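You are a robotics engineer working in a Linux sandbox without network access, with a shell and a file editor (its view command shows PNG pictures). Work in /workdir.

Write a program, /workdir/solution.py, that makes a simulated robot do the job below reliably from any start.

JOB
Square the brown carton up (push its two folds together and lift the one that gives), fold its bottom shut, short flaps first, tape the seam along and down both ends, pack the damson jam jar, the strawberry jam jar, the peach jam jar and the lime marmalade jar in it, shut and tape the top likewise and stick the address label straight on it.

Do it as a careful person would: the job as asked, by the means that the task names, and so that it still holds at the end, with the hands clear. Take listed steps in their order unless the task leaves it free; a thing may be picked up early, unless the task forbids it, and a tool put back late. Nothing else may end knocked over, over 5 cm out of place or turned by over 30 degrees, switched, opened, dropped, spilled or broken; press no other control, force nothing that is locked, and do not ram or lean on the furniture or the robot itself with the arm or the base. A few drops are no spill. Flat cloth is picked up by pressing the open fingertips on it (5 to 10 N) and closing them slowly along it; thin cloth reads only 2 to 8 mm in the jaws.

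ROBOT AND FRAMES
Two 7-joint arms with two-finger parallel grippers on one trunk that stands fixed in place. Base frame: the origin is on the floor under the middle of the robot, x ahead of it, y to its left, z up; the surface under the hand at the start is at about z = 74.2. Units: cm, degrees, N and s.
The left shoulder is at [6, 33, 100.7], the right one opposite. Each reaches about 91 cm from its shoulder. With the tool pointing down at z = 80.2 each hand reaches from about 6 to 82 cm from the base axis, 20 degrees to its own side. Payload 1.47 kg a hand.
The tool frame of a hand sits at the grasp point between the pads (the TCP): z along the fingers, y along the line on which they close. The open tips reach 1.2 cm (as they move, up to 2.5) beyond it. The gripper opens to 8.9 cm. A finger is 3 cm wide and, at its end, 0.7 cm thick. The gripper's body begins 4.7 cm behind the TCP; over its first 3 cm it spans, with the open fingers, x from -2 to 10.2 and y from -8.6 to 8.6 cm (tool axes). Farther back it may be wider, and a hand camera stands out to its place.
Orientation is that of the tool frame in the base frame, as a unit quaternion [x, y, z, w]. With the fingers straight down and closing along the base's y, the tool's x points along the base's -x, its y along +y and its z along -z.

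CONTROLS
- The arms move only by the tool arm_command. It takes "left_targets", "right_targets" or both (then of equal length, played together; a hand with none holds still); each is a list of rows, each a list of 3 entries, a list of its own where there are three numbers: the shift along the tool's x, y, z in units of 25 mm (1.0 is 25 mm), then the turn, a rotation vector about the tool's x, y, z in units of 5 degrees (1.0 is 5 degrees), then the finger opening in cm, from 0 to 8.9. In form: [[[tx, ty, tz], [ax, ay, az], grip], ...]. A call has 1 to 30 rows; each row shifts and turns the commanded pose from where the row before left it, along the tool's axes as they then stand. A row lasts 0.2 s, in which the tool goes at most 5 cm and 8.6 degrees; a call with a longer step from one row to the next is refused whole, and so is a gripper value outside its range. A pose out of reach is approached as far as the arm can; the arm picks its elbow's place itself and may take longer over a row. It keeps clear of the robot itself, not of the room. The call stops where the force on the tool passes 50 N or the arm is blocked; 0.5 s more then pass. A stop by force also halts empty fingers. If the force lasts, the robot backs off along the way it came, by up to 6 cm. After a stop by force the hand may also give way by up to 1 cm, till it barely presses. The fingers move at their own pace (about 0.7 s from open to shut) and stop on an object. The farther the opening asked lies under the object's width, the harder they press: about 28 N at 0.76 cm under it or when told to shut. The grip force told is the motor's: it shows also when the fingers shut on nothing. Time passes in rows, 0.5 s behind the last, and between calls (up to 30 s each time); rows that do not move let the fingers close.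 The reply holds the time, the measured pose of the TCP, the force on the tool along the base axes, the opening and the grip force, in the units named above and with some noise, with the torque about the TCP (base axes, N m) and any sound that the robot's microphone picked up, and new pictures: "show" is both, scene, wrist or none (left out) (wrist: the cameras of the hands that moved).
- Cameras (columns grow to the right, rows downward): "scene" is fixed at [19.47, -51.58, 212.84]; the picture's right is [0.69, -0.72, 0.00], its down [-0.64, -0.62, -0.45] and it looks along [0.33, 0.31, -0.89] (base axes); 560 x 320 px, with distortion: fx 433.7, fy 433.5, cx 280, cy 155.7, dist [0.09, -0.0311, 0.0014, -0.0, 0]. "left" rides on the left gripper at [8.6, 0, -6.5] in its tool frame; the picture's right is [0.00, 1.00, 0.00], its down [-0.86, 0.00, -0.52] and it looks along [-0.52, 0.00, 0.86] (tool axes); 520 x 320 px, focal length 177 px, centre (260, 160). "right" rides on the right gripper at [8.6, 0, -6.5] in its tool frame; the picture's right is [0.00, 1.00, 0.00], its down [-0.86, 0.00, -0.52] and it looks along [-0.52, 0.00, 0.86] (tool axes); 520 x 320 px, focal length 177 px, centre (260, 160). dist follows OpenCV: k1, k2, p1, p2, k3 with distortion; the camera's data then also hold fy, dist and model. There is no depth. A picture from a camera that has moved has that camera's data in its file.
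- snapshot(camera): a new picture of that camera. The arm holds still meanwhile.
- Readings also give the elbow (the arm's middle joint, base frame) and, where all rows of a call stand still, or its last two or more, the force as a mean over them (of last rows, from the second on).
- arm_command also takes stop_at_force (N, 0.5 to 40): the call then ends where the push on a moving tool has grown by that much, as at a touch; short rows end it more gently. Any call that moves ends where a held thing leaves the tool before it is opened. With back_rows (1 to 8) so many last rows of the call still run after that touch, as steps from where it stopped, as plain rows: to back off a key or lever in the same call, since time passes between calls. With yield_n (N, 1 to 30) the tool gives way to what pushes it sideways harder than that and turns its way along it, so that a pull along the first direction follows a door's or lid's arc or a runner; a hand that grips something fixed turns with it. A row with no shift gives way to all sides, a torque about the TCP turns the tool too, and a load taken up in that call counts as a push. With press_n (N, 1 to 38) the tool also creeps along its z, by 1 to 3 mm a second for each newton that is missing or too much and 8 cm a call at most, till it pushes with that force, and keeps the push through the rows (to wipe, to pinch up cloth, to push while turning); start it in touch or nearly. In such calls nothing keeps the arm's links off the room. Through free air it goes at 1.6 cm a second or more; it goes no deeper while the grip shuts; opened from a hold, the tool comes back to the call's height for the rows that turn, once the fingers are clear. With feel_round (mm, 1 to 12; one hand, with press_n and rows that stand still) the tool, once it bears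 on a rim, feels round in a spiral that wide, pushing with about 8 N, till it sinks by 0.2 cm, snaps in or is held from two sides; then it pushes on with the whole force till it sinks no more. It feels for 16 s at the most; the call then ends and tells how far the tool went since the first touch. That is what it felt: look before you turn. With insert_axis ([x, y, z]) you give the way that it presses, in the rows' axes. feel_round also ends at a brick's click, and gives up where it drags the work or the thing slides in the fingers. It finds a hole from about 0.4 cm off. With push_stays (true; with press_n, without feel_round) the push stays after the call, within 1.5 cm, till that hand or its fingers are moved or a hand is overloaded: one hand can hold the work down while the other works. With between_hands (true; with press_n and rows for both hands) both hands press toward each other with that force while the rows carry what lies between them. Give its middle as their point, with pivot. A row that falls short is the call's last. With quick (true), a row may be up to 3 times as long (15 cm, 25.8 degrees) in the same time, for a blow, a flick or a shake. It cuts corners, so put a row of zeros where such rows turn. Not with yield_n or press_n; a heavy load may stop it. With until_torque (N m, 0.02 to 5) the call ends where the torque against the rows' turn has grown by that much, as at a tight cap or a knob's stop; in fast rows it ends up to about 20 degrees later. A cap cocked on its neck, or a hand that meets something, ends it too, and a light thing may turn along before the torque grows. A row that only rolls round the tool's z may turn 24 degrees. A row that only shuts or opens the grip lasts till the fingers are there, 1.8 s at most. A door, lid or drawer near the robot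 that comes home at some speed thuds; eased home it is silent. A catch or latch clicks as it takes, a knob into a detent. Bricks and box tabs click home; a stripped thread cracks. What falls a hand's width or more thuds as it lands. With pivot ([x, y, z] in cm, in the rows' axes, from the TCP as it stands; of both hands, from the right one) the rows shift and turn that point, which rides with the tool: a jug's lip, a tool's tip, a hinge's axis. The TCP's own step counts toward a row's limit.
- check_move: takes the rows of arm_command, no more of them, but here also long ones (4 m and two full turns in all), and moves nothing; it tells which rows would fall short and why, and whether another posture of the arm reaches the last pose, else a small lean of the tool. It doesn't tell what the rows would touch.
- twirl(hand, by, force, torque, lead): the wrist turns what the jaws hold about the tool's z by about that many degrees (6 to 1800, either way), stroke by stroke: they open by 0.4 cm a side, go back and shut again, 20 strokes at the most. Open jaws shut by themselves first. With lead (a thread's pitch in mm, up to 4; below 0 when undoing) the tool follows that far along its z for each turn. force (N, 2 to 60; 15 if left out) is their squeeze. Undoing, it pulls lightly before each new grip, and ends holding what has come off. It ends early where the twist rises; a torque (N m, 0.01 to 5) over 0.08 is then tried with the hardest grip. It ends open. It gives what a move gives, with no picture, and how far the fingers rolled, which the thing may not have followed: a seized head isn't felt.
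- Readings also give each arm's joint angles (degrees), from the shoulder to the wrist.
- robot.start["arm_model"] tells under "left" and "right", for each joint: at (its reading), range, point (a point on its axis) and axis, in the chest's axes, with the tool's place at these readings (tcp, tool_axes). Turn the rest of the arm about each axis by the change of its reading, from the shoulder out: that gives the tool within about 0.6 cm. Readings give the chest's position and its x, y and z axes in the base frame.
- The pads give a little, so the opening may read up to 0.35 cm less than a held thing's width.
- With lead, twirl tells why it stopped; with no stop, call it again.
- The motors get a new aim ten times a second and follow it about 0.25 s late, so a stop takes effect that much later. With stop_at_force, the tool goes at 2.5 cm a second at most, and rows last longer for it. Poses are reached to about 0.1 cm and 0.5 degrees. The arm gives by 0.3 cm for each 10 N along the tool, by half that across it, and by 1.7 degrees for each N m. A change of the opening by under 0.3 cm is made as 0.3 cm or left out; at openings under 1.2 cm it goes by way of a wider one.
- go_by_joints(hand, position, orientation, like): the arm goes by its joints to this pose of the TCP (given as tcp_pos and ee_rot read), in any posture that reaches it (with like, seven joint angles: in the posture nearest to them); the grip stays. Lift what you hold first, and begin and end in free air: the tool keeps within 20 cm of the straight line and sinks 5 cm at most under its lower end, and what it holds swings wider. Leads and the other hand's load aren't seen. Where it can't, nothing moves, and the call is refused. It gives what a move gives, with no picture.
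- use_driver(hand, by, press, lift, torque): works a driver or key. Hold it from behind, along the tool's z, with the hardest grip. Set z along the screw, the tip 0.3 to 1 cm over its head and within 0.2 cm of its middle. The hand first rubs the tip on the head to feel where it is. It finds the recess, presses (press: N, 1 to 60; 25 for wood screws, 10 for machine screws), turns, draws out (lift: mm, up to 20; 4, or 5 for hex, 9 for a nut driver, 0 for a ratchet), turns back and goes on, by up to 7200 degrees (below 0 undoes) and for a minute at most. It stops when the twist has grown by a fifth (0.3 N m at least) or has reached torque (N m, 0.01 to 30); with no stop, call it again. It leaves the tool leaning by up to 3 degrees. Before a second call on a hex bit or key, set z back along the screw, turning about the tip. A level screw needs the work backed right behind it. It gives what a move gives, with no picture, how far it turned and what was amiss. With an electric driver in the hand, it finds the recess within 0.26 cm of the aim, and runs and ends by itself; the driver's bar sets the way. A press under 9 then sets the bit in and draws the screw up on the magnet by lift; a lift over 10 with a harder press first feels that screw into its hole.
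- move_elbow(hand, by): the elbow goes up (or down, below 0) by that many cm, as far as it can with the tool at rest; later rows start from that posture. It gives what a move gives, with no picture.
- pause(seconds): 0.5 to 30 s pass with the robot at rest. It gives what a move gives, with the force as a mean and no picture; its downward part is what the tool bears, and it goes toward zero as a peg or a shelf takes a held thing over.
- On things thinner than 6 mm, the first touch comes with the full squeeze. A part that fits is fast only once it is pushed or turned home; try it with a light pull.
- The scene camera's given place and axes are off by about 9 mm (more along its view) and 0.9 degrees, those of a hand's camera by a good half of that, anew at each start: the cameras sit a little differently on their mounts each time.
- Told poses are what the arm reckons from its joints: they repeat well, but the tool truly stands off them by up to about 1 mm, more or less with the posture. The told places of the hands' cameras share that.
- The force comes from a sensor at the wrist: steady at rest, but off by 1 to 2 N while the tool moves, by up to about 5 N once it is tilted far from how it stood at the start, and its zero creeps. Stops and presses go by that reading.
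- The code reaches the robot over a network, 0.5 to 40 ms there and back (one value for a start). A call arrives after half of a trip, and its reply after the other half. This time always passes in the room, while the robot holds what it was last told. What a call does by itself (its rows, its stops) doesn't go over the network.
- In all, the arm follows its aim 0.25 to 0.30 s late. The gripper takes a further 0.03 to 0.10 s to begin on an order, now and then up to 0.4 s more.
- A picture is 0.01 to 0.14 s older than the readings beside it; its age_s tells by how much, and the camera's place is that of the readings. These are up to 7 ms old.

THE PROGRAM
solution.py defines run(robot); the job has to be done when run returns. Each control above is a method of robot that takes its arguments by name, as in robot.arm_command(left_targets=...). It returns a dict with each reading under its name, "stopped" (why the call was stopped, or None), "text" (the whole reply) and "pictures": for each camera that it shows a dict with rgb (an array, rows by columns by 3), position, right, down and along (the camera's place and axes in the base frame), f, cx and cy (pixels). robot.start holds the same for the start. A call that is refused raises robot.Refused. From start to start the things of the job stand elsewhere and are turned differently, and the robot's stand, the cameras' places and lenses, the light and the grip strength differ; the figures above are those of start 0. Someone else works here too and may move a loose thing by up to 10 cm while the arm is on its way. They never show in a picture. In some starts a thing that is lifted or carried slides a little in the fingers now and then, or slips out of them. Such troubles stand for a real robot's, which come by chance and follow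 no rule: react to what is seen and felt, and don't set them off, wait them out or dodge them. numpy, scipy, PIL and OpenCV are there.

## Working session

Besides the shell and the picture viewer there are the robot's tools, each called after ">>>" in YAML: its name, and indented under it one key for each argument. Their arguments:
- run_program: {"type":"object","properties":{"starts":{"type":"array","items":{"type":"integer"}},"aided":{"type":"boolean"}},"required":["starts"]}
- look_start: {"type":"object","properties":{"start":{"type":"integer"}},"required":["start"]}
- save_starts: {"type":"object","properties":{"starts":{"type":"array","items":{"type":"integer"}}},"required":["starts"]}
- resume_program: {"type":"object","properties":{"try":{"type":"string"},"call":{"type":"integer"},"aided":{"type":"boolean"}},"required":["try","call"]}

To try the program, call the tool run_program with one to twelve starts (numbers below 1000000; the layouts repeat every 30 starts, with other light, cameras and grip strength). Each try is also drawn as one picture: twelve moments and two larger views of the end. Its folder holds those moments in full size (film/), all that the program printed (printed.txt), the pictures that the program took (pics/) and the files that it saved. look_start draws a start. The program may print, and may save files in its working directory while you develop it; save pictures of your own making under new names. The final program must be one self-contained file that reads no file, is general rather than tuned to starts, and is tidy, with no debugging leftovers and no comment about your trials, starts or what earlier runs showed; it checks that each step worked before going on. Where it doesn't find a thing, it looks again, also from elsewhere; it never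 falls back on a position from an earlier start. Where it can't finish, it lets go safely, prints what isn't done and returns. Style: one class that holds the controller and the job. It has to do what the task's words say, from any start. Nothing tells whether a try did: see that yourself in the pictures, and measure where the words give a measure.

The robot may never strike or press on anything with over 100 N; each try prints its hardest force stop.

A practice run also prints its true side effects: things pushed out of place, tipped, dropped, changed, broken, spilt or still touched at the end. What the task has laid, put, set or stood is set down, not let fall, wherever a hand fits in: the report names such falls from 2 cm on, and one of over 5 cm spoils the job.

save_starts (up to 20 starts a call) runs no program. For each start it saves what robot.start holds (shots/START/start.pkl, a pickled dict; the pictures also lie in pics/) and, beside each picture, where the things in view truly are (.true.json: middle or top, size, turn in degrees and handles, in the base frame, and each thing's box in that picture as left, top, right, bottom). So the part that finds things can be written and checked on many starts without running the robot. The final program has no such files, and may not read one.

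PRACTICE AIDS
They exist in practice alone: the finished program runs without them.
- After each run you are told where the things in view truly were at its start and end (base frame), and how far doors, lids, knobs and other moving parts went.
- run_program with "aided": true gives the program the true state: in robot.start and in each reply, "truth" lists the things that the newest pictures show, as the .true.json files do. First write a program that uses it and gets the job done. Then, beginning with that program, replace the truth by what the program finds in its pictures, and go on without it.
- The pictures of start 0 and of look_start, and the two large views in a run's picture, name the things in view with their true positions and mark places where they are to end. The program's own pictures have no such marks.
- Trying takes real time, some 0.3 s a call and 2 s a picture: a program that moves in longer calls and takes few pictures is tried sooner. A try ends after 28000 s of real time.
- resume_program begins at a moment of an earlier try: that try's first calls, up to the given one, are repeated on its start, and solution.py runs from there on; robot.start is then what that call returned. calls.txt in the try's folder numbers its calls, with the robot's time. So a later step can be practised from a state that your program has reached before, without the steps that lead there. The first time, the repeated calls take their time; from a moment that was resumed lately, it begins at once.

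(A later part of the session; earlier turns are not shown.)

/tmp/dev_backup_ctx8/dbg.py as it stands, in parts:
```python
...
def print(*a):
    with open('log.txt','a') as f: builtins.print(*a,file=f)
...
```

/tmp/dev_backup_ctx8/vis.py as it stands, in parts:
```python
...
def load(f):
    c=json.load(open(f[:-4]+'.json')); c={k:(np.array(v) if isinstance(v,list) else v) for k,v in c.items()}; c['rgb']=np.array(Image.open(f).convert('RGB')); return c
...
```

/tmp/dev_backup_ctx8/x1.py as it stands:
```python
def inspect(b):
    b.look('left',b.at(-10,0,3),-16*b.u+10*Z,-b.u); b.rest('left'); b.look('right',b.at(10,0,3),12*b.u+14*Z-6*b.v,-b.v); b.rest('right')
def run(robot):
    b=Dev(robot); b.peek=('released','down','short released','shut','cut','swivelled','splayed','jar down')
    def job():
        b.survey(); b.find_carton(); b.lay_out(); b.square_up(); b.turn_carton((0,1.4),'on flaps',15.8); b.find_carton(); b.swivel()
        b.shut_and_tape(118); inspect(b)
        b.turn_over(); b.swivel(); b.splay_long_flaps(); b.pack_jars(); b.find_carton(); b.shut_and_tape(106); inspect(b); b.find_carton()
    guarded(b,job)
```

```bash
cd /workdir && cat dev/p3_box.py dev/p4_tape.py
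```

```text
    # ---------------------------------------------------------------- places

    def at(self, s, t, h):
        return self.middle + s * self.u + t * self.v + h * Z

    def set_carton(self, place, u, state):
        self.middle = np.array([place[0], place[1], MAT_TOP + MIDDLE_HEIGHT[state]])
        self.u, self.v, self.stance = u, np.cross(Z, u), state
        self.possible_stances.add(state)

    def room_for(self, pose, touching):
        """How far a hand at this pose stays from the things on the table, but for the one that it is to touch."""
        def gap(middle, half, yaw=0):
            beyond = abs((points - middle) @ turned(Z, yaw)) - half
            return (np.linalg.norm(np.maximum(beyond, 0), axis=1) + np.minimum(beyond.max(1), 0)).min()

        points = pose[0] + hand_outline(pose[2]) @ pose[1].T
        lean = self.free_flaps().min()
        top, width = LID + FLAP * (lean < 70), HALF_WIDTH + CARD + FLAP * sin(max(0, -lean))
        gaps = {'leaflets': gap(self.mat + [33, 0, 10], [15, 80, 10]),
                'carton': gap(self.at(0, 0, top - 12), [HALF_LENGTH + CARD, width, 12], bearing(self.u))}
        if self.gun:
            gaps['tape gun'] = gap(self.gun[0], [15.3, 6.3, 2.9], self.gun[1])
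        if self.label:
            gaps['feeder'] = gap(self.label[0] + 2.6 * heading(self.label[1]) - 4 * Z, [5.9, 6, 4.2], self.label[1])
            gaps['label'] = gap(self.label[0] + 0.8 * Z, LABEL_HALF_SIZE + [0.5, 0.5, 1.4], self.label[1])
        for name, place in self.jars.items():
            apart = np.linalg.norm((points - place)[:, :2], axis=1) - JAR_RADIUS
            gaps[name] = np.maximum(apart, points[:, 2] - place[2] - JAR_HEIGHT / 2).min()
        return min(size for name, size in gaps.items() if name != touching)

    def best_on_mat(self, merit):
        return max((self.mat + [x, y, 0] for x in range(-8, 5) for y in range(-5, 8)), key=merit)

    def turning_place(self):
        """Where both hands have reach and room at the carton's ends all through a turn."""
        def merit(place):
            poses = [item for roll, height in ((ROLL, 8.9), (ROLL + 90, 7.4))
                     for item in self.clamping(place + height * Z, -Y, roll, 12).items()]
            spare = [min(reach_left_over(hand, pose) - 1.5, self.room_for(pose, 'carton'), 2) for hand, pose in poses]
            return min(spare) + 0.1 * sum(spare) - 0.03 * (place[0] - 57) ** 2 - 0.004 * (place[1] - self.mat[1]) ** 2

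        return self.best_on_mat(merit)

    def working_place(self):
        """Place and direction of the carton that suit the left hand's hold and the right hand's pass with the gun."""
        def merit(place):
            left, right = (np.linalg.norm((place - SHOULDER[hand])[:2]) for hand in HANDS)
            jars = min((np.linalg.norm((place - jar)[:2]) for jar in self.jars.values()), default=30)
            return -(max(0, left - 77) ** 2 + 0.3 * max(0, 74 - left) ** 2 + 2 * (right - 57) ** 2
                     + 2 * max(0, 25 - jars) ** 2 + 0.05 * (place[1] - self.mat[1]) ** 2
                     + 30 * (place[0] < self.mat[0] - 7))

        place = self.best_on_mat(merit)
        return place, heading(bearing(place - SHOULDER['right']) - 54.5)

    # ---------------------------------------------------------------- squaring up and turning

    def lay_out(self):
        """Slide the flat carton, under two fingertips, to where both hands can get at its folds."""
        goal = np.array([np.clip(57, self.mat[0] - 7, self.mat[0] - 1), self.mat[1] - 3.7, self.middle[2]])
        for _ in range(4):
            if np.linalg.norm(self.middle - goal) < 1.3 and abs(bearing(self.v)) < 3:
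                return
            touch = by_tips(self.at(0, 0, 0), leaning(X, 0, self.v), 7)
            self.move(right=[moved(touch, 12 * Z), moved(touch, 2 * Z)])
            self.move(right=moved(touch, -Z), stop_at_force=4)
            self.move(right=(np.r_[goal[:2], self.pose('right')[0][2]], DOWN), step=1, turn=3, press_n=6)
            self.shift('right', 6 * Z)
            self.mark('dragged')
            self.set_carton(goal, -Y, 'flat')
            self.find_carton()
        self.need(np.linalg.norm(self.middle - goal) < 3, 'the flat carton would not slide into place')

    def square_up(self):
        """Push the folds together, lift the right one, and fold the walls over till they stay square."""
        u, v = self.u, self.v
        back = np.interp(np.linalg.norm((self.middle - SHOULDER['left'])[:2]), [76, 90], [0, 25])

        def left_axes(tilt):
            return turned(u, back * np.interp(tilt, [8, 40], [1, 0.6])) @ leaning(-u, tilt, v)

        def squeeze(force, rows, lift=0.0):
            self.move(left=(None,), right=(self.pose('right')[0] + lift * Z,), rows=rows, press_n=force,
                      between_hands=True)
            return np.linalg.norm(self.tips('left') - self.tips('right'))

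        start = {hand: by_tips(self.at(-SIDE[hand] * (FLAT_HALF_LENGTH + 1.7), 0, 0.9), axes)
                 for hand, axes in (('left', left_axes(8)), ('right', leaning(-u, 3, v)))}
        self.move(**{hand: [moved(pose, 14 * Z), pose] for hand, pose in start.items()})
        for hand in HANDS:
            self.shift(hand, -3 * Z, stop_at_force=3)
            lowest = self.tips(hand)[2] - 1.5 * abs(start[hand][1][2, 0])
            self.need(lowest < MAT_TOP + 0.6, 'a hand came down on the flat carton')
            self.shift(hand, 0.1 * Z)
        self.mark('floor')
        squeeze(12, 8)
        flat = squeeze(12, 4, lift=1)
        self.mark('flat')
        squeeze(22, 5)
        for force, lift in ((22, 3), (28, 0), (33, 0), (38, 0), (38, 1)):
            gave = squeeze(force, 8, lift) < flat - 0.3
            self.mark('lifted')
            if gave:
                break
        self.need(gave, 'no fold of the carton gave')
        self.possible_stances.add('lying')
        squeeze(7, 8)
        self.mark('eased')
        stop = self.tips('left')
        hinge = stop + (2 * HALF_LENGTH + 0.9) * u
        hinge[2] = MAT_TOP + CARD
        first = np.degrees(np.arcsin((self.tips('right')[2] + 0.75 - hinge[2]) / (2 * HALF_WIDTH)))

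        def slide(angle):
            return u * np.interp(angle, [25, 70], [0, 7])

        def on_fold(angle, off=0.0):
            axes = leaning(u, np.interp(angle, [20, 60, 85, 135], [-3, 10, 5, -30]), v)
            fold = hinge + slide(angle) + (2 * HALF_WIDTH + off) * (cos(angle) * u + sin(angle) * Z)
            return by_tips(fold + 0.95 * axes[:, 1] + np.interp(angle, [20, 50], [0.75, 1.4]) * axes[:, 2], axes)

        angles = np.linspace(first, 86, 13)[1:]
        self.move(left=[by_tips(stop + slide(a), left_axes(np.interp(a, [35, 85], [8, 40]))) for a in angles],
                  right=[on_fold(a) for a in angles])
        self.mark('arc')
        self.move(left=[(self.pose('left')[0] - 3 * u + 14 * Z,), (self.pose('left')[0] - 14 * u + 24 * Z,)])
        self.move(right=[on_fold(a) for a in np.linspace(90, 131, 11)], on=True)
        self.mark('over')
        self.call('pause', seconds=8)
        way = [on_fold(*step) for step in ((126, 0.6), (122, 1), (118, 1.4), (114, 1.8), (110, 2.4), (106, 3.2))]
        self.move(right=way + [moved(way[-1], 3 * u + 10 * Z)], on=True)
        self.mark('released')
        self.set_carton(hinge + slide(90) - (HALF_LENGTH + 1.5) * u, u, 'lying')
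        self.find_carton()
        self.need(self.stance == 'lying', 'the carton sprang back flat')

    @staticmethod
    def clamping(point, u, roll, gap):
        """Both hands' shut fingers on the carton's ends, `gap` from a point between them and rolled about u."""
        v = np.cross(Z, u)
        out, poses = cos(roll) * Z + sin(roll) * v, {}
        for hand in HANDS:
            axes = tool_axes(SIDE[hand] * cos(40) * u - sin(40) * out, cos(roll) * v - sin(roll) * Z)
            pad = 0.7 * axes[:, 1] * np.sign(axes[:, 1] @ out)
            poses[hand] = by_tips(point - SIDE[hand] * gap * u - pad, axes)
        return poses

    def turn_carton(self, hold, state, carry):
        """Take the carton between the hands and turn it a quarter, its near side going up.

        `hold` is the (t, h) of the points on its ends, and `carry` how high they are carried.
        """
        def both(poses, **options):
            return self.move(**{hand: [pose[hand] for pose in poses] for hand in HANDS}, **options)

        clamp, point, u, half = self.clamping, self.at(0, *hold), self.u, HALF_LENGTH + CARD
        for hand, pose in clamp(point + 28 * Z, u, ROLL, half + 8).items():
            self.go(hand, pose, ELBOW_WIDE[hand])
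        both([clamp(point + 9 * Z, u, ROLL, half + 3)])
        self.need(both([clamp(point, u, ROLL, half + 2)], stop_at_force=10), 'a hand came down on the carton')
        both([clamp(point, u, ROLL, half + 0.3)], step=0.6)
        self.move(left=(None,), right=(None,), rows=8, press_n=10, between_hands=True)
        self.mark('clamped')
        slack = [self.pose(hand)[0] - pose[0] for hand, pose in clamp(point, u, ROLL, half).items()]
        point, half = point + (slack[0] + slack[1]) / 2, half + (slack[1] - slack[0]) @ u / 2
        self.set_carton(self.turning_place(), -Y, state)
        end = self.at(0, hold[1], -hold[0])
        way = [clamp(np.r_[(point + (end - point) * f)[:2], MAT_TOP + carry], unit(u + (self.u - u) * f),
                     90 * f + ROLL, half) for f in np.linspace(0, 1, 13)]
        both(way, step=2, press_n=10, between_hands=True)
        self.mark('turned')
        apart = np.linalg.norm(self.tips('left') - self.tips('right'))
        self.need(apart > 2 * half - 2, 'the carton slipped out of the hands')
        both([clamp(end + 0.3 * Z, self.u, ROLL + 90, half)], step=2, press_n=10, between_hands=True)
        both([clamp(end - 0.4 * Z, self.u, ROLL + 90, half)], step=0.3)
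        self.mark('down')
        both([clamp(end, self.u, ROLL + 90, half + 1.6)], step=0.8)
        both([clamp(end + 16 * Z - 5 * X, self.u, 0, half + 4)])
        for hand in HANDS:
            self.rest(hand)

    def swivel(self):
        """Drag the open carton by its near long flap to the working place."""
        place, u = self.working_place()
        start, first = self.middle, self.u
        if np.linalg.norm((place - start)[:2]) < 2.5 and first @ u > cos(4):
            return

        def on_flap(f, back, opening):
            along, lean = unit(first + (u - first) * f), self.free_flaps()[1]
            across = np.cross(Z, along)
            flap = cos(lean) * Z + sin(lean) * across
            hinge = np.r_[(start + (place - start) * f)[:2], start[2] + LONG_HINGE] - (HALF_WIDTH + CARD / 2) * across
            return by_tips(hinge + (3 + back) * flap, tool_axes(-flap, along))[:2] + (opening,)

        self.move(right=[on_flap(0, 9, 4), on_flap(0, 0, 4)])
        self.need(0.2 < self.grip('right', 0) < 0.7, 'the right hand missed the near flap')
        self.mark('pinched')
        self.move(right=[on_flap(f, 0, 0) for f in np.linspace(0, 1, 9)], step=1.5, turn=5)
        self.grip('right', 4)
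        self.move(right=on_flap(1, 9, 4))
        self.set_carton(place, u, self.stance)
        self.find_carton()

    def swivel_shut(self, place, direction):
        """Drag the shut carton to a place and a direction, the hands pressing on opposite corners of its lid."""
        def on_lid(hand, f, height):
            u = unit(self.u + (direction - self.u) * f)
            middle, v = self.middle + (place - self.middle) * [f, f, 0], np.cross(Z, u)
            axes = leaning(-u, 40, v) if hand == 'left' else leaning(-v, 25, v)
            return by_tips(middle - SIDE[hand] * (8.2 * u + 4.6 * v) + (LID + height) * Z, axes)

        for far, askew in ((3, 8), (4, 15), (6, 20)):
            if np.linalg.norm((place - self.middle)[:2]) < far and self.u @ direction > cos(askew):
                return
            self.move(**{hand: [on_lid(hand, 0, 12), on_lid(hand, 0, 1.6)] for hand in HANDS}, hold=2)
            height = {}
            for hand in HANDS:
                self.need(self.bear(hand, -6 * Z, self.force(hand)), 'a hand missed the lid of the carton')
                height[hand] = self.aim[hand][0][2] - on_lid(hand, 0, 0)[0][2]
            self.mark('on lid')
            self.move(**{hand: [on_lid(hand, f, height[hand]) for f in np.linspace(0, 1, 9)] for hand in HANDS},
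                      step=1.2, turn=4, on=True)
            self.mark('swivelled')
            self.move(**{hand: on_lid(hand, 1, 10) for hand in HANDS})
            self.rest('left')
            self.set_carton(place, direction, self.stance)
            self.find_carton()

    # ---------------------------------------------------------------- flaps

    def free_flaps(self):
        return self.leans[self.free_end(self.stance)]

    @staticmethod
    def against_flap(hinge, out, axes, angle, radius):
        """Shut fingers on a flap that stands `angle` from upright, to fold it away from the side `out`."""
        along, face = cos(angle) * Z - sin(angle) * out, cos(angle) * out + sin(angle) * Z
        flat = np.degrees(np.arctan2(-axes[2, 2], -axes[:, 2] @ out))
        radius = min(5.6, radius + 1.5 * (1 - cos(angle - flat)) * np.sign(flat - angle))
        off = CARD + 1.5 * abs(face @ axes[:, 0]) + 0.7 * abs(face @ axes[:, 1])
        return by_tips(hinge + radius * along + off * face, axes)

    def pinching_flap(self, angle, opening, back=0.0, s=-7, slant=60):
        """The left hand on the far long flap, which leans in by an angle; the fingers slant toward its right end."""
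        along, face = cos(angle) * Z - sin(angle) * self.v, cos(angle) * self.v + sin(angle) * Z
        axes = tool_axes(sin(slant) * self.u - cos(slant) * along, along)
        tips = self.at(s, HALF_WIDTH, LONG_HINGE) + CARD / 2 * face + 4.9 * along
        return by_tips(tips - back * axes[:, 2], axes)[:2] + (opening,)

    def pinch_far_flap(self, pose):
        self.move(left=pose, step=2)
        self.need(0.2 < self.grip('left', 0) < 0.7, 'the left hand missed the far flap')
        self.mark('pinched')

    def fold_short_flaps(self, over):
        """Fold both short flaps in at once, and so far that they stay low when let go."""
        u = self.u
        back = np.interp(np.linalg.norm((self.middle - SHOULDER['right'])[:2]), [55, 61, 66], [5, 16, 24])
        axes = {'left': leaning(-u, 40, u), 'right': leaning(-self.v, back, u)}

        def way(hand, angles):
            hinge = self.at(-SIDE[hand] * HALF_LENGTH, 5 * sin(back) * (hand == 'right'), SHORT_HINGE)
            return [self.against_flap(hinge, -SIDE[hand] * u, axes[hand], angle, 4.6) for angle in angles]

        self.move(**{hand: [moved(way(hand, [-18])[0], 5.5 * Z)] + way(hand, [-18]) for hand in HANDS})
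        self.mark('short ready')
        self.move(**{hand: way(hand, np.linspace(0, over, 9)) for hand in HANDS}, step=1.2)
        self.mark('short over')
        self.call('pause', seconds=20)
        self.move(**{hand: way(hand, over - np.arange(15, 61, 15)) for hand in HANDS}, step=1.5, on=True)
< truncated lines 273-278 >
... holding the near one down."""
        u, v, (near, far) = self.u, self.v, -self.free_flaps()[1:]

        def on_short_flaps(height, opening):
            return by_tips(self.at(0, -2.4, LONG_HINGE + height), leaning(u, 0, -v), opening)

        def on_near_flap(s, angle):
            return self.against_flap(self.at(s, -HALF_WIDTH, LONG_HINGE), -v, leaning(-v, 25, -v), angle, 4.9)

        ready = self.pinching_flap(-far, 4, back=4)
        self.go('left', self.raised('left', ready, 106), LEFT_POSTURE['pinching'])
        self.move(left=[moved(ready, 5 * Z), ready], right=[on_short_flaps(10, 8.9), on_short_flaps(4.5, 8.9)])
        self.move(right=[on_short_flaps(3, 8.9), on_short_flaps(1.5, 8.2), on_short_flaps(-0.4, 7.6)], step=1)
        self.mark('shorts held')
        self.pinch_far_flap(self.pinching_flap(-far, 4))
        folding = [self.pinching_flap(angle, 0) for angle in np.linspace(-far, 56, 9)[1:]]
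        if not self.move(left=folding, turn=5, stop_at_force=13):
            self.move(left=self.pinching_flap(-far, 0), turn=5)
            self.need(False, 'the far flap would not fold')
        self.mark('far flap')
        self.move(right=on_short_flaps(2, 7.6), step=1)
        ready = on_near_flap(-2, -20 - near)
        self.move(right=[on_short_flaps(10, 7.6), moved(ready, 9 * Z - 2.5 * v), moved(ready, -2.5 * v), ready])
        self.mark('near ready')
        self.move(right=[on_near_flap(-2, angle) for angle in np.arange(75, -near - 1, -15)[::-1]], step=1.2)
        self.mark('near flap')
        self.move(right=[on_near_flap(-2, angle) for angle in (60, 45, 25)]
                  + [on_near_flap(4.5, angle) for angle in (25, 45, 60, 75, 90, 96)], step=1.5, on=True)
        self.mark('near held')
        self.move(left=[self.pinching_flap(angle, 0) for angle in (48, 40, 30)], turn=5, on=True)
        self.grip('left', 2.5)
        self.move(left=self.pinching_flap(30, 2.5, back=6), step=2)

    def hold_flaps_down(self):
        """Press both half shut long flaps flat with the left hand's two fingers. Gives its reading of no touch."""
        def on_long_flaps(angle):
            axes = leaning(-self.u, 50, Z)
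            t, h = HALF_WIDTH - 5.2 * sin(angle) + CARD * cos(angle), LONG_HINGE + 5.2 * cos(angle) + CARD * sin(angle)
            return by_tips(self.at(-6, 0, h) + 1.5 * axes[:, 0], axes, min(8.9, 2 * t))

        if np.linalg.norm(self.tips('left') - self.middle) > 30:
            self.rest('right')
            self.go('left', moved(on_long_flaps(20), 12 * Z), LEFT_POSTURE['pressing'])
        self.move(left=[moved(on_long_flaps(20), 4 * Z), on_long_flaps(20)])
        free = self.force('left')
        self.mark('over')
        self.move(left=[on_long_flaps(angle) for angle in (30, 45, 60, 75, 90, 93)], step=0.6, hold=2)
        self.free_flaps()[:] = 90
        self.mark('hold')
        if self.tips('right')[2] < self.middle[2] + LID + 5:
            self.shift('right', 12 * Z - 10 * self.v)
        self.need(self.bear('left', -18 * Z, free), 'the left hand missed the long flaps')
        self.mark('shut')
        over_lid = self.tips('left')[2] - self.middle[2] - LID
        self.need(over_lid < (1.05 if self.packed else 1.4), 'the long flaps do not lie flat')
        return free

    def splay_long_flaps(self):
        """Bend both long flaps outward at once, to make room for the gripper."""
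        def on_near_flap(angle):
            hinge = self.at(0, -HALF_WIDTH - CARD, LONG_HINGE)
            return self.against_flap(hinge, self.v, leaning(-self.v, 8, -self.v), angle, 4.9)

        def on_far_flap(angle, opening, back=0.0):
            return self.pinching_flap(-0.9 * angle, opening, back, s=-4, slant=50)

        def bend(angles, **options):
            self.move(left=[on_far_flap(angle, 0) for angle in angles], right=[on_near_flap(angle) for angle in angles],
                      step=1.3, turn=5, **options)

        first = -self.free_flaps()[2]
        self.move(left=[on_far_flap(first, 4, 12), on_far_flap(first, 4, 5)],
                  right=[moved(on_near_flap(-14), 6 * Z), on_near_flap(-14)])
        self.pinch_far_flap(on_far_flap(first, 4))
        bend(np.linspace(first, 70, 7), must=False)
        self.mark('splayed')
        self.call('pause', seconds=6)
        bend((55, 40, 25), on=True)
        self.leans[1, 1:] = -33, -28
        self.grip('left', 3)
        self.move(left=[on_far_flap(25, 3, 5), on_far_flap(25, 3, 14)],
                  right=[on_near_flap(5), moved(on_near_flap(5), 10 * Z)])
        self.rest('left')
    # ---------------------------------------------------------------- taping

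    def holding_gun(self, s, h, tilt):
        """The right hand's pose with the roller at s along the seam, h above the lid, and the handle tilted ahead."""
        axes = tool_axes(self.v, sin(tilt) * self.u - cos(tilt) * Z) @ self.gun_axes.T
        return self.at(s, 0, LID + h) - axes @ self.roller, axes, 0.0

    def on_gun(self, lift, opening, lean=None):
        middle, yaw = self.gun
        axes = turned(Z, yaw) @ DOWN @ turned(Y, self.gun_lean if lean is None else lean)
        return middle + turned(Z, yaw) @ GUN_GRIP + lift * Z, axes, opening

    def over_gun(self):
        """The gun hanging nose down above its place."""
        return self.on_gun(22, 0)[0] - 2 * X, leaning(-X, 10, X), 0.0

    def take_gun(self):
        """Grip the gun by its handle and lift it. Where it has fallen close to something, the hand stands steeper."""
        def spare(lean):
            return min(self.room_for(self.on_gun(0, 6.5, lean), 'tape gun'),
                       reach_left_over('right', self.on_gun(8, 6.5, lean)), 1.5)

        self.gun_lean = max((GUN_LEAN, 28, 14, 0), key=spare)
        self.go('right', self.over_gun(), ELBOW_FOR_TAPING)
        for _ in range(4):
            self.move(right=self.on_gun(8, 6.5))
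            before, self.gun = self.gun, self.fit_gun(self.view('right')) or self.gun
            if np.linalg.norm(self.gun[0] - before[0]) < 1.5:
                break
        self.move(right=self.on_gun(4.5, 6.5))
        self.need(self.move(right=self.on_gun(0, 6.5), stop_at_force=12), 'the fingers came down on the tape gun')
        self.mark('at gun')
        self.need(1.7 < self.grip('right', 0) < 2.8, 'the fingers missed the handle of the tape gun')
        self.held, self.gun_home = ('right', 'tape gun'), self.gun_home or self.gun
        self.move(right=[self.on_gun(5, 0), self.over_gun()])
        self.mark('gun level')

    def gun_aside(self):
        return self.holding_gun(ROLLER_AT_WALL + 8, 12, 35)

    def set_elbow_for_pass(self):
        """Swing the right elbow to the middle of the places from which the pass ends with the joints within range."""
        def ends_well(angles):
            elbow, forearm, bend, wrist = self.angles_after('right', angles, way)[3:]
            return elbow < 162 and 25 < forearm < 75 and bend > -80 and 80 < wrist < 150

        way = self.path({'right': [self.holding_gun(*station) for station in GUN_WAY]}, 3, 6, 1, False)['right']
        now = np.array(self.reading['right_joint angles'])
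        good = list(filter(ends_well, (self.angles_after('right', now + [turn, 0, -turn, 0, turn, 0, 0], way[:1] * 3)
                                       for turn in range(-18, 61, 6))))
        self.mark('elbow', now, [angles[2] for angles in good])
        with contextlib.suppress(Refusal):
            self.go_by_joints('right', way[0], good[len(good) // 2] if good else now)

    def bring_gun(self):
        """Get the gun, well held, to the carton's right end."""
        self.put_gun_back()
        self.find_carton(beside_left=True)
        self.rest('right')
        self.find_gun()
        self.take_gun()
        self.need(self.find_gun_in_hand(), 'the tape gun hangs askew in the fingers')
        self.move(right=[self.gun_aside(), self.holding_gun(*GUN_WAY[0])], turn=6)
        self.set_elbow_for_pass()
        self.need(self.find_gun_in_hand(), 'the tape gun hangs askew in the fingers')

    def put_gun_down(self):
        self.gun = self.gun_home
        self.move(right=self.over_gun(), turn=6)
        self.move(right=[self.on_gun(7, 0), self.on_gun(2.5, 0)])
        self.held = None
        self.move(right=self.on_gun(0, 0), step=0.7, hold=2)
        self.mark('gun down')
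        self.grip('right', 6.5)
        self.move(right=[self.on_gun(7, 6.5), self.over_gun()[:2]])
        self.rest('right')

    def put_gun_back(self):
        """Lay the gun where it was taken from, and see that it lies there."""
        for _ in range(3 if self.gun_home else 0):
            if self.held:
                self.put_gun_down()
            self.find_gun()
            if np.linalg.norm(self.gun[0] - self.gun_home[0]) < 2 and cos(self.gun[1] - self.gun_home[1]) > cos(12):
                self.gun_home = None
                return
            self.take_gun()
        self.need(not self.gun_home, 'the tape gun would not stay in its place')

    def roller_place(self):
        position, axes = self.pose('right')
        place = position + axes @ self.roller - self.at(0, 0, LID)
        return np.array([place @ self.u, place[2]])

    def roll_to(self, place, tilt, side, force, free):
        """Roll the gun to a place (s, h), pressed on card that faces at the angle `side` from u.

        Gives the card's push on the roller, along u and upward.
        """
        face = cos(side) * self.u + sin(side) * Z
        pose = self.holding_gun(*place, tilt)
        across = np.cross(self.v, pose[1] @ self.roller)
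        give = ARM_GIVE * face + WRIST_GIVE * across * (across @ face)
        self.move(right=moved(pose, -force * give), step=0.5, turn=3, hold=1, on=True, must=False)
        push = self.force('right') - free
        self.mark('roll %.1f %.1f %d %d' % (*place, tilt, side) + ' f=%.1f,%.1f' % (push @ self.u, push[2]))
        return np.array([push @ self.u, push[2]])

    def roll_along(self, side, stations, force, free):
        """Roll over a flat face of the carton through stations (s or h, tilt). Tells whether the roller bears on it."""
        face, asked = np.array([cos(side), sin(side)]), force
        for station, tilt in stations:
            for _ in range(4):
                place = np.where(abs(face) > 0.5, self.roller_place(), station)
                push = self.roll_to(place, tilt, side, asked, free) @ face
                if (place - self.roller_place()) @ face < 0.15:
                    asked = np.clip(asked + 0.6 * (force - push), force, 1.6 * force)
                if push > 0.65 * force:
                    break
        return push > 0.4 * force

    def roll_round(self, corner, first, tilts, free):
        """Roll round the edge where the roller's ways along two faces meet, from the face at the angle `first`.

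        The push is light and the way widens when it grows, or the roller would lodge in the step under the lid.
        """
        centre, radius = corner - EDGE_RADIUS * np.sign(corner), EDGE_RADIUS
        for side, tilt in zip(np.linspace(first, first + 90, 6), np.linspace(*tilts, 6)):
            for _ in range(5):
                push = np.linalg.norm(self.roll_to(centre + radius * heading(side)[:2], tilt, side, 3, free))
                if push < 6:
                    break
                radius += 0.2

    def anchor(self):
        """Press the lid with the left fingertips beside the gun's way, as near the carton's middle as they reach."""
        u, v = self.u, self.v
        axes = tool_axes(0.73 * u - 0.46 * v - 0.5 * Z, v + 0.55 * Z)
        poses = [by_tips(self.at(s, 5.8, LID + 0.9), axes) for s in range(0, -7, -1)]
        pose = next((pose for pose in poses if reach_left_over('left', pose) > 7), poses[-1])
        way = [moved(pose, 3 * Z - 5 * u), moved(pose, 1.2 * Z)]
        off_lid = (self.pose('left')[0] + 2.5 * Z - 1.5 * u,)
        if not self.move(left=[off_lid] + way, step=3, hold=2, on=True, must=False):
            self.shift('left', 12 * Z - 14 * u + 10 * v, must=False)
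            self.go('left', moved(pose, 20 * Z - 16 * u + 10 * v), LEFT_POSTURE['anchoring'])
            self.move(left=way, step=3, hold=2, must=False)
        self.bear('left', -22 * Z, self.force('left'), travel=3)

    def tape_seam(self):
        """Roll the tape up the right end, along the seam and down the left end, and cut it there.

        Once the tape sticks, the gun is tied to the carton, so the pass goes on to the cut whatever happens.
        """
        u, v, gun, wall = self.u, self.v, self.holding_gun, ROLLER_AT_WALL
        self.move(right=[gun(wall + 2, -6, 3), gun(wall + 1.3, -6, 3)], step=2, hold=2)
        free = self.force('right')
        self.need(self.roll_along(0, [(-6, 3)] * 2, 6, free), 'the roller does not bear on the carton')
        self.roll_along(0, [(h, 3) for h in (-4.5, -3, -1.5)], 6, free)
        middle = self.roller_place()[0] - wall
        self.roll_round(np.array([middle + wall, ROLLER_RADIUS + 0.2]), 0, (3, 18), free)
        self.roll_along(90, [(s, 18) for s in (9.3, 8, 6.3, 4.4, 2.5)], 9, free)
        self.mark('half way')
        self.anchor()
        self.mark('anchored')
        self.roll_along(90, [(middle + s, 24 - 2.8 * s) for s in (0, -2, -4, -6, -7.5, -8.8)], 8, free)
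        self.roll_round(np.array([middle - wall, self.roller_place()[1]]), 90, (48, 54), free)
        self.roll_along(180, [(h, 54) for h in (-0.9, -2.4, -3.9, -5.4)], 6, free)
        self.mark('down near wall')
        self.sounds = ''
        for tilt in (54, 48, 44, 41, 38, 35):
            if 'snap' not in self.sounds:
                self.roll_along(180, [(-6.8, tilt)], 5, free)
        self.mark('tilted')
        self.move(right=gun(middle - wall - 3, -6.8, 42), step=1, hold=2, on=True, must=False)
        self.mark('off wall')
        self.move(right=[gun(-wall - 3, 4, 42), gun(-wall, 12, 42)], step=2, must=False)
        self.mark('cut')
        away = [(self.pose('left')[0] + by,) for by in (4.5 * Z - 2 * u, 10 * Z - 9 * u + 8 * v)]
        self.move(left=away, on=True, must=False)
        self.shift('right', 4 * Z + 3 * X - 22 * Y, must=False)
        self.rest('left')
        self.go('right', self.gun_aside(), WRIST_ROLLED)

    def is_taped(self):
        """Look whether tape lies along the whole seam and down both ends."""
        def down_end(side):
            return [(side * (HALF_LENGTH + CARD), LID - depth) for depth in (1, 2, 3)]

        if not self.shows_tape(self.find_carton(), [(s, LID) for s in range(-9, 10, 3)]):
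            return False
        right = self.look('right', self.at(HALF_LENGTH, 0, 3), 12 * self.u + 14 * Z - 6 * self.v, -self.v)
        self.rest('right')
        left = self.look_from_left_end(self.at(-HALF_LENGTH, 0, 3), 14 * Z - 15 * self.u)
        return self.shows_tape(right, down_end(1)) and self.shows_tape(left, down_end(-1))
```

```bash
cd /workdir && cat dev/p5_jars.py dev/p6_label.py dev/p7_run.py
```

```text
    # ---------------------------------------------------------------- jars

    def jar_grasp(self, hand, name, place, tilts, overlap=0.8):
        """The roomiest pose in reach from which a hand grips a jar by its top: (merit, pose); or None.

        The outlines of the hand and of the things are generous, so they may overlap a little.
        """
        found, ahead = [], bearing(place - SHOULDER[hand])
        for tilt, turn in itertools.product(tilts, range(-90, 91, 15)):
            toward = heading(ahead + turn)
            pose = place + (JAR_GRIP_HEIGHT - JAR_HEIGHT / 2) * Z, leaning(-toward, tilt, toward), 7.2
            if min(reach_left_over(hand, pose), reach_left_over(hand, moved(pose, 12 * Z))) > 2.5:
                room = self.room_for(pose, name)
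                failed = sum(np.trace(pose[1].T @ axes) > 2.8 for axes in self.tried_grasps)
                if room > -overlap:
                    merit = min(room, 2.5) + 2 * min(room, 0.8) - abs(turn) / 100 - tilt / 60 - 1.5 * failed
                    found.append((merit, pose))
        return max(found, key=lambda one: one[0], default=None)

    def search_table(self, names):
        """Look over the table from one place after another, till these jars are found. Gives those that are not."""
        for hand, ahead, left, back in (('left', -6, 34, 8), ('left', 4, 40, 16), ('right', -6, 14, 8),
                                        ('left', -8, 26, 20), ('right', -4, -22, 8)):
            if set(names) - set(self.jars):
                self.note_jars(self.look(hand, self.mat + [ahead, left, 0], [-back, 0, 38]))
                self.rest(hand)
        return [name for name in names if name not in self.jars]

    def find_jars(self, names):
        for name in self.search_table(names):
            raise Trouble(f'the {name} is not to be seen standing on the table')

    def sight_jar(self, hand, name):
        """Look where a jar is now, from where the hand is or else from nearby. Gives how far it has moved."""
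        before = self.jars.pop(name)
        self.note_jars(self.view(hand))
        for offset in ([-15, 0, 26], [-8, 10, 33], [-8, -10, 33]):
            if name not in self.jars:
                self.rise(hand, 97)
                self.note_jars(self.look(hand, before, offset))
        self.need(name in self.jars, f'the {name} is not where it was')
        return self.jars[name] - before

    def under_label(self, place):
        """Whether a jar stands partly under the end of the label that overhangs its feeder."""
        if not self.label:
            return False
        return all(abs((place - self.label[0]) @ turned(Z, self.label[1]))[:2] < LABEL_HALF_SIZE[:2] + JAR_RADIUS)

    def take_jar(self, hand, name, tilts, overlap=0.8):
        """Grip a jar and lift it over the others; the left hand makes way. Tells whether the jar was within reach."""
        for _ in range(5):
            grasp = self.jar_grasp(hand, name, self.jars[name], tilts, overlap)
            if grasp is None:
                return False
            pose, fingers = grasp[1], grasp[1][1][:, 2]
            self.tried_grasps.append(pose[1])
            if hand == 'right' and pose[0][1] + 30 > self.pose('left')[0][1]:
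                self.shift('left', (pose[0][1] + 31 - self.pose('left')[0][1]) * Y)
            self.rise(hand, 99)
            self.move(**{hand: [self.raised(hand, moved(pose, -10 * fingers), 99), moved(pose, -10 * fingers)]})
            off = self.sight_jar(hand, name)
            if np.linalg.norm(off) < 1.5:
                break
            self.tried_grasps.pop()
        pose, place = moved(pose, off), self.jars.pop(name)
        self.move(**{hand: [moved(pose, -10 * fingers), moved(pose, -4.5 * fingers)]})
        self.need(self.move(**{hand: pose}, stop_at_force=6), f'the fingers came down on the {name}')
        self.tried_grasps = []
        self.need(3.5 < self.grip(hand, 0) < 5.5, f'the fingers missed the {name}')
        self.mark('jar gripped')
        self.held, self.taken_at = (hand, name), pose
        self.lifted.add(name)
        if self.under_label(place):
            self.shift(hand, 0.3 * Z - 3.5 * heading(self.label[1]), step=1)
        self.shift(hand, 9.5 * Z, step=3)
        return True

    def set_jar_down(self, hand, pose, way_in):
        """Lower the jar along a direction till it stands, let it go, and draw the hand out the same way.

        A jar that has slid in the fingers lands early; a second touch tells that from a mere jolt.
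        """
        for _ in range(2):
            landed = not self.move(**{hand: (pose[0] + 1.5 * way_in, pose[1])}, stop_at_force=4)
            early = self.pose(hand)[0][2] - pose[0][2]
            self.mark('jar down')
            if early < 1:
                break
        self.need(landed and early < 4, 'a jar did not get down to its place')
        self.held = None
        self.grip(hand, self.opening(hand) + 1.2)
        self.shift(hand, -9 * way_in, step=2)

    def hand_on(self, name, tilt):
        """Let the left hand stand its jar where the right one reaches it."""
        found, held_at = [], np.degrees(np.arccos(min(1, -self.aim['left'][1][2, 2])))
        for x, y in itertools.product(range(-12, 4, 3), range(13, 42, 3)):
            place = self.mat + [x, y, JAR_HEIGHT / 2]
            if all(np.linalg.norm(place - there) > 7.5 for there in self.jars.values()):
                put = self.jar_grasp('left', name, place, [held_at])
                take = put and self.jar_grasp('right', name, place, [tilt])
                if take:
                    on_edge = abs(y - MAT_HALF_SIZE[1]) < 2.6
                    found.append((min(put[0], take[0]) + 0.02 * x - 2 * on_edge, put[1], place))
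        self.need(found, f'there is no free place for the {name} that both hands reach')
        _, pose, place = max(found, key=lambda one: one[0])
        self.move(left=(pose[0] + 9.5 * Z, pose[1]), step=3.5, turn=6)
        self.shift('left', -5 * Z)
        self.set_jar_down('left', pose, -Z)
        self.jars[name] = place
        self.rest('left')

    def pack_jar(self, name):
        """Stand a jar at a free place in the carton. The hand leans inward so that its links pass the short flap."""
        def room(slot):
            return min([6] + [np.linalg.norm(slot[:2] - other) for other in self.packed.values()])

        if name in self.packed:
            return
        s, t, tilt = max(np.array(JAR_SLOTS), key=room)
        for overlap in (0.8, 2):
            if not self.held:
                self.find_jars([name])
                if not self.take_jar('right', name, [tilt], overlap):
                    self.rest('right')
                    self.take_jar('left', name, (0, 20, 35, 48), overlap)
        if self.carries('left'):
            self.hand_on(name, tilt)
            self.take_jar('right', name, [tilt])
        self.jars.pop(name, None)
        self.need(self.held, f'the {name} is out of reach')
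        lean = turned(self.v, -12 * np.sign(s))
        pose = self.at(s, t, JAR_GRIP_HEIGHT + 0.2 - SHORT_HINGE), lean @ leaning(-self.v, tilt, self.v)
        way_in = -lean @ Z
        lifted = self.raised('right', self.pose('right'), 99)
        self.move(right=[lifted, (pose[0] - 19 * way_in, pose[1])], step=3.5, turn=6)
        self.mark('over carton')
        self.set_jar_down('right', pose, way_in)
        self.shift('right', 10 * Z)
        self.rest('left')
        self.look_into_carton()
        if name not in self.packed:
            self.need(self.search_table([name]), f'the {name} still stands on the table')
            self.packed[name] = np.array([s, t])

    # ---------------------------------------------------------------- the label

    @staticmethod
    def holding_label(tips, along, pitch, opening=0.0):
        """The left hand with one fingertip over the other, pointing along the label and pitched down."""
        return by_tips(tips, tool_axes(cos(pitch) * along - sin(pitch) * Z, np.cross(along, Z)))[:2] + (opening,)

    def find_label(self):
        place = self.label[0] if self.label else self.mat + [10, 31, 7]
        for offset in ([-6, 0, 22], [-6, 0, 22], [-10, 0, 38], [-10, 15, 38]):
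            found = self.fit_label(self.look('left', place, offset), LABEL_HEIGHT)
            if found and np.linalg.norm(found[0] - place) < 4:
                self.label = found
                return
            place = found[0] if found else place
        self.need(False, 'the address label is not to be seen on its feeder')

    def on_feeder(self, back, up, opening):
        along = heading(self.label[1])
        tips = self.label[0] + (LABEL_GRIP - LABEL_HALF_SIZE[0] - back) * along + up * Z
        return self.holding_label(tips, along, 20, opening)

    def take_label(self):
        """Pinch the end of the label that stands out from the feeder, and peel it off."""
        self.rest('left')
        self.find_label()
        self.move(left=[self.on_feeder(7, 10, 3), self.on_feeder(3, 0.6, 3)])
        self.need(self.move(left=self.on_feeder(0, 0.5, 3), stop_at_force=5), 'the fingers ran into the label feeder')
        self.grip('left', 0)
        self.mark('label gripped')
        peeling = [self.on_feeder(back, up, 0) for back, up in ((-0.1, 1.2), (0, 2), (0.3, 3.5), (1, 5))]
        self.move(left=peeling, step=0.5)
        self.move(left=self.on_feeder(4, 14, 0), step=2)
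        self.label_in_hand = True

    def find_label_in_hand(self):
        """Find the carton, and how far the label has slid in the left fingers: ahead, to the left, and round."""
        fingers, camera = self.pose('left')[1][:, 2], self.pose('left')[1][:, 0]
        along = turned(camera, -LABEL_DROOP) @ fingers
        plane = np.column_stack([along, -camera, np.cross(camera, along)])
        stripe = self.tips('left') + (LABEL_STRIPE - LABEL_GRIP) * along
        view = self.find_carton(beside_left=True)
        for offset in (12 * self.u + 16 * Z, 16 * self.u - 4 * self.v + 12 * Z, None):
            over_label = {**view, 'place': (view['place'] - stripe) @ plane, 'axes': plane.T @ view['axes']}
            for slide in self.stripes(over_label, 0):
                self.mark('label in hand', slide)
                if np.linalg.norm(slide[:2]) < 3:
                    return slide * (abs(slide) > [1, 1, 3])
            if offset is not None:
                view = self.look('right', stripe, offset, -self.v)
        self.label_in_hand = False
        self.need(False, 'the label is not in the fingers')

    def dabbing(self, s, t, height):
        back = np.interp(np.linalg.norm((self.middle - SHOULDER['right'])[:2]), [60, 68], [0, 20])
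        return by_tips(self.at(s, t, LID + height), leaning(-self.v, back, self.v))

    def dab(self, places):
        """Press the right fingertips on the lid at one place (s, t) after another, and keep them on the last.

        Stroking would drag the carton over the mat.
        """
        self.move(right=[self.dabbing(*places[0], 3), self.dabbing(*places[0], 0.3)], hold=2)
        free = self.force('right')
        self.need(self.bear('right', -8 * Z, free), 'the right hand missed the lid')
        depth = (self.aim['right'][0] - self.dabbing(*places[0], 0)[0])[2]
        self.move(right=[self.dabbing(*place, depth + lift) for one, other in zip(places, places[1:])
                         for place, lift in ((one, 1.1), (other, 1.1), (other, 0), (other, 0))], rows=2, on=True)
        self.mark('dabbed')
        self.need((self.force('right') - free)[2] > 3, 'the right hand missed the lid')

    def lay_label(self):
        """Lay the label on the lid from its far end on, and let it go while the right hand holds it down."""
        self.move(left=self.holding_label(self.at(-16, 0, LID + 12), self.u, 48), step=3.5)
        ahead, left, turn = self.find_label_in_hand()
        along = turned(Z, -turn) @ self.u
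        stripe = self.at(LABEL_STRIPE - LABEL_HALF_SIZE[0], 0, LID)
        free_length = 2 * LABEL_HALF_SIZE[0] - LABEL_GRIP + ahead
        far_end = stripe - left * np.cross(Z, along) + (2 * LABEL_HALF_SIZE[0] - LABEL_STRIPE + 0.2) * along

        def laying(angle):
            return self.holding_label(far_end + (free_length - 0.15) * (sin(angle) * Z - cos(angle) * along), along, 48)

        self.move(right=self.dabbing(9, -3, 12))
        self.move(left=[moved(laying(59), 3.5 * Z), moved(laying(59), Z)], step=2.5)
        self.move(left=[laying(angle) for angle in (59, 48, 36, 24, 14, 8)], step=0.6)
        self.mark('laid')
        self.dab([(s, 0) for s in (4.9, 3.7, 2.5, 1.3)])
        self.grip('left', 1.5)
        self.label_in_hand, self.label_laid = False, True
        self.shift('left', 0.8 * Z - 3 * along, step=0.4)
        self.shift('left', 10 * Z - 6 * along)
        self.mark('let go')
        self.shift('right', 3 * Z, on=True)
        self.rest('left')

    def stick_label(self):
        if not self.label_laid:
            if not self.label_in_hand:
                self.take_label()
            self.lay_label()
        lane = np.linspace(5, -5, 9)
        self.dab([(s, 0) for s in lane[3:]] + [(s, 3) for s in lane[::-1]] + [(s, -3) for s in lane])
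        self.shift('right', 10 * Z)
        self.grip('right', 8.9)
        found = self.fit_label(self.find_carton(), self.middle[2] + LID)
        self.need(found, 'the label is not to be seen on the carton')
        self.mark('label on lid', np.array([self.u, self.v]) @ (found[0] - self.middle), (found[1] - bearing(self.u) + 90) % 180 - 90)
        self.need(abs(heading(found[1]) @ self.v) < sin(8), 'the label sits askew')

    # ---------------------------------------------------------------- the job

    def square_carton(self):
        self.find_carton()
        if self.stance == 'flat':
            self.lay_out()
            self.square_up()

    def stand_on_flaps(self):
        if self.stance == 'lying':
            self.turn_carton((0, 1.4), 'on flaps', 15.8)
            self.find_carton()
        self.need(self.stance == 'on flaps', 'the carton did not stay on its flaps')

    def shut_and_tape(self):
        """Fold the upper flaps, the short ones first, and tape their seam."""
        if self.free_flaps().min() > 70:
            if self.is_taped():
                return
            self.swivel_shut(*self.working_place())
        elif self.free_flaps()[1] < 15:
            self.swivel()
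        if self.free_flaps()[0] < 30:
            self.fold_short_flaps(106 if self.packed else 118)
            self.find_carton(any_flaps=True)
            self.need(self.free_flaps()[0] > 30, 'the short flaps sprang back')
        if self.free_flaps()[1:].min() < 30:
            self.fold_long_flaps()
        free = self.hold_flaps_down()
        self.attempt(self.bring_gun, hands=['right'])
        self.need(self.bear('left', -18 * Z, free), 'the left hand lost the long flaps')
        self.tape_seam()
        self.attempt(self.put_gun_back, hands=['right'])
        self.need(self.is_taped(), 'the tape does not lie along the seam and down both ends')

    def look_without_gun(self):
        """Look how the carton and its flaps stand. By its outline alone, a taped lid might pass for upright flaps."""
        was_shut = self.free_flaps().min() > 70
        self.put_gun_back()
        if self.shows_tape(self.find_carton(any_flaps=True), [(s, LID) for s in (-3, 0, 3)]) and was_shut:
            self.free_flaps()[:] = 90
            self.find_carton()

    def turn_over(self):
        if self.stance == 'on flaps':
            self.find_carton()
            self.swivel_shut(self.turning_place(), -Y)
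            self.turn_carton((0, 0), 'lying', 15)
            self.find_carton()
        if self.stance == 'lying':
            self.turn_carton((-2.5, 1.5), 'upright', 14)
            self.find_carton()
        self.need(self.stance == 'upright', 'the carton did not turn over')

    def open_wide(self):
        if self.free_flaps()[1:].max() > -18:
            self.swivel()
            self.splay_long_flaps()
        self.look_into_carton(any_flaps=True)

    def withdraw(self, hands):
        """Take hands up and away; one that carries nothing opens and goes to its resting place."""
        for hand in hands:
            carries = self.carries(hand) or (hand == 'left' and self.label_in_hand)
            if not carries and self.aim[hand][2] == 0 and 0.2 < self.opening(hand) < 6:
                self.grip(hand, self.opening(hand) + 2)
            self.rise(hand, 102)
            if not carries:
                self.grip(hand, 8.9)
                self.rest(hand)

    def attempt(self, step, look_again=None, hands=HANDS, tries=5):
        """Do a step; after trouble, draw back, look how things stand and try again."""
        for done in range(tries):
            try:
                if done:
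                    self.withdraw(hands)
                    if look_again:
                        look_again()
                return step()
            except Trouble as trouble:
                self.mark('TROUBLE ' + str(trouble))
                if done == tries - 1:
                    raise

    def steps(self):
        """The steps of the job: what each is called, how it is done, and how to look things over before another try."""
        return [('looking the table over', self.survey, None), ('finding the jars', lambda: self.find_jars(JARS), None),
                ('squaring the carton up', self.square_carton, None),
                ('standing it bottom up', self.stand_on_flaps, self.find_carton),
                ('shutting and taping its bottom', self.shut_and_tape, self.look_without_gun),
                ('turning it over', self.turn_over, self.find_carton),
                ('opening it wide', self.open_wide, functools.partial(self.find_carton, any_flaps=True)),
                *((f'packing the {name}', functools.partial(self.pack_jar, name), self.look_into_carton)
                  for name in JARS),
                ('shutting and taping its top', self.shut_and_tape, self.look_without_gun),
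                ('sticking the label on', self.stick_label, self.find_carton)]

    def put_down(self):
        """Put back whatever the hands still carry."""
        if self.carries('right') == 'tape gun':
            self.put_gun_down()
        elif self.held:
            hand = self.held[0]
            self.rise(hand, 99)
            self.move(**{hand: [self.raised(hand, self.taken_at[:2], 99), moved(self.taken_at[:2], 4.5 * Z)]})
            self.set_jar_down(hand, self.taken_at, -Z)
        if self.label_in_hand:
            self.rise('left', 99)
            self.move(left=[self.on_feeder(*place) for place in ((4, 14, 0), (0, 0.7, 0), (0, 0.7, 3), (5, 1, 3))])
            self.label_in_hand = False

    def do_job(self):
        steps = self.steps()
        try:
            while steps:
                self.attempt(*steps[0][1:])
                self.mark('DONE ' + steps[0][0])
                steps.pop(0)
        except Trouble as trouble:
            print(f'Stopped because {trouble}. Not done: {", ".join(step[0] for step in steps)}.')
        for step in (self.put_down, lambda: self.withdraw(['left']), lambda: self.withdraw(['right'])):
            try:
                self.attempt(step, tries=2)
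            except Trouble as trouble:
                print(f'The hands may not be clear, because {trouble}.')
```

```bash
cd /workdir && cat dev/levels.py; cat dev/cardbench.py | head -40; python3 - <<'E'
import pickle,numpy as np
L=pickle.load(open('dev/levels.pkl','rb'))
A=np.array(list(L.values())); print(len(A)); 
for k in sorted(L,key=lambda k:L[k][2])[:25]: print(k,np.round(L[k],2))
E
ls dev; cat dev/b.sh; cat dev/x1.py
```

```text
exec(open('/workdir/dev/kv.py').read().replace("NEW_WHITE=True","NEW_WHITE=False"))
from multiprocessing import Pool
def one(R):
    fs=sorted(glob.glob(R+'/k0[0-3]*.pkl')); out={}
    if len(fs)<10 or not os.path.exists(R+'/k000_left.pkl'): return out
    V=[kload(f) for f in fs]; post=[d for v,d in V if d['mat'] is not None]
    if not post: return out
    o=Off(); o.mat=post[-1]['mat']
    for hand in HANDS:
        pre=[v for v,d in V if v['hand']==hand][:4 if hand=='left' else 5]
        t=np.vstack([v['rgb'][o.bare_table(v)] for v in pre]); out[int(R.split('start')[1]),hand]=np.array([np.median(t.max(1)),np.percentile(pre[0]['rgb'].max(-1),90),np.percentile(np.vstack([v['rgb'].max(-1) for v in pre]),90)])
    return out
W={}
for o in Pool().map(one,sorted(glob.glob('/workdir/runs/0[6-9]*_start*')+glob.glob('/workdir/runs/1*_start*'))): W.update(o)
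pickle.dump(W,open('/workdir/dev/levels.pkl','wb')); A=np.array(list(W.values())); print(len(W)); print(np.percentile(A,[0,1,5,25,50,75,95,100],axis=0).T)
print([(k,W[k]) for k in sorted(W,key=lambda k:W[k][0])[:10]])
exec(open('/workdir/dev/kv.py').read())
import re,os
def cases(pat='0[5-9]*'):
    """views used for the carton, with the geometry that was accepted for them"""
    out=[]
    for R in sorted(glob.glob('/workdir/runs/'+pat)):
        if not os.path.exists(R+'/log.txt'): continue
        fits={}
        for l in open(R+'/log.txt'):
            m=re.match(r'(\d+) carton fit ([a-z ]+) \[(.*)\] ([\d.]+)',l)
            if m:
                v=np.array(m[3].split(),float); n=int(m[1])
                if len(v)==7 and float(m[4])>fits.get(n,(0,))[0]: fits[n]=(float(m[4]),m[2],v)
        for n,(a,stance,v) in sorted(fits.items()):
            f=R+'/k%03d_right.pkl'%n
            if os.path.exists(f): out.append((f,a,stance,v))
    return out
def shape_of(d,stance,v):
    leans=np.array(d['box'][3],float).copy(); leans[int(stance=='upright')]=v[4:]
    return placed(carton_shape(stance,v[3],leans),np.r_[v[:2],MAT_TOP+MIDDLE_HEIGHT[stance]],turned(Z,v[2]))
if __name__=='__main__':
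    C=cases(); print(len(C),len({c[0].split('start')[1].split('/')[0] for c in C}))
    P=[];N=[]; rng=np.random.default_rng(0)
    for k,(f,a,stance,v) in enumerate(C):
        view,d=kload(f)
        if a<0.93:
            if '068_start46' in f and stance=='upright' and d['box'][3][1,1]<-20 and int(f[-13:-10])>325: v=np.r_[60.8,-20.9,-43.3,0,0,-33,-28]
            else: continue
        m=drawn(view,shape_of(d,stance,v))>0.5
        pos=~grown(~m,4)&view['clear']; neg=grown(m,25)&~grown(m,4)&view['clear']
        if d['gun']: neg&=drawn(view,placed([drum(GUN_ROLL,6,3)],d['gun'][0],turned(Z,d['gun'][1])))==0
        if stance=='upright': pos&=drawn(view,[block(np.r_[v[:2],81],[8,5.5,0],turned(Z,v[2]))])==0
        for L,mask in ((P,pos&grown(~m,15)),(N,neg)):
            x=view['hsv'][mask]
            if len(x)>300: L.append(np.c_[x[rng.choice(len(x),300)],np.full(300,int(f.split('start')[1].split('/')[0]))])
    P,N=np.vstack(P),np.vstack(N); np.savez('/tmp/card.npz',P=P,N=N); print(len(P),len(N))
224
(292, 'right') [0.33 0.45 0.48]
(211, 'left') [0.24 0.66 0.62]
(158, 'right') [0.47 0.67 0.65]
(205, 'right') [0.45 0.61 0.67]
(252, 'right') [0.48 0.71 0.69]
(57, 'right') [0.57 0.72 0.71]
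(173, 'left') [0.4  0.73 0.71]
(277, 'right') [0.44 0.65 0.71]
(171, 'left') [0.37 0.83 0.72]
(239, 'left') [0.35 0.82 0.72]
(125, 'left') [0.39 0.71 0.73]
(298, 'right') [0.49 0.76 0.73]
(123, 'left') [0.33 0.78 0.74]
(61, 'right') [0.55 0.73 0.75]
(41, 'left') [0.32 0.79 0.75]
(46, 'left') [0.29 0.84 0.75]
(52, 'left') [0.42 0.71 0.75]
(121, 'right') [0.56 0.75 0.75]
(252, 'left') [0.4  0.77 0.75]
(261, 'left') [0.42 0.8  0.75]
(55, 'left') [0.37 0.89 0.76]
(267, 'left') [0.3  0.76 0.76]
(28, 'left') [0.4  0.78 0.77]
(41, 'right') [0.54 0.82 0.77]
(181, 'left') [0.4  0.82 0.77]
b.sh
before_tidy
cal.py
cardbench.py
cardfit.py
colours.py
core.py
coverage.py
dbg.py
dry.py
dryjob.py
ed.py
final.py
final_072.py
final_088.py
final_094.py
fitik.py
flap.py
goj.py
gun.py
gunbench.py
ikfit.py
ikscan.py
j.py
jarbench.py
jumps.py
kin.py
kv.py
l.sh
levels.pkl
levels.py
lidbench.py
lidhsv.py
limits.py
m.sh
mats.pkl
mont.py
old
p0_head.py
p0_shapes.py
p1_motion.py
p2_vision.py
p3_box.py
p4_tape.py
p5_jars.py
p6_label.py
p7_run.py
r.sh
refit.py
s.sh
shots.py
sim.py
study.py
study10.py
study11.py
study12.py
study13.py
study14.py
study15.py
study16.py
study17.py
study18.py
study19.py
study2.py
study3.py
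study4.py
study5.py
study6.py
study7.py
study8.py
study9.py
t.sh
tapebench.py
truth.py
verify.py
vis.py
wall.py
whitebench.py
whites.pkl
whites.py
x1.py
x2.py
x3.py
#!/bin/bash
cd /workdir; cat dev/p[0-9]_*.py dev/truth.py "$@" > solution.py; python3 -m py_compile solution.py
def run(robot):
    b=Dev(robot); b.peek=('released','down','short released','shut','cut','swivelled','splayed','jar down','laid','let go')
    b.do_job(); b.state()
```

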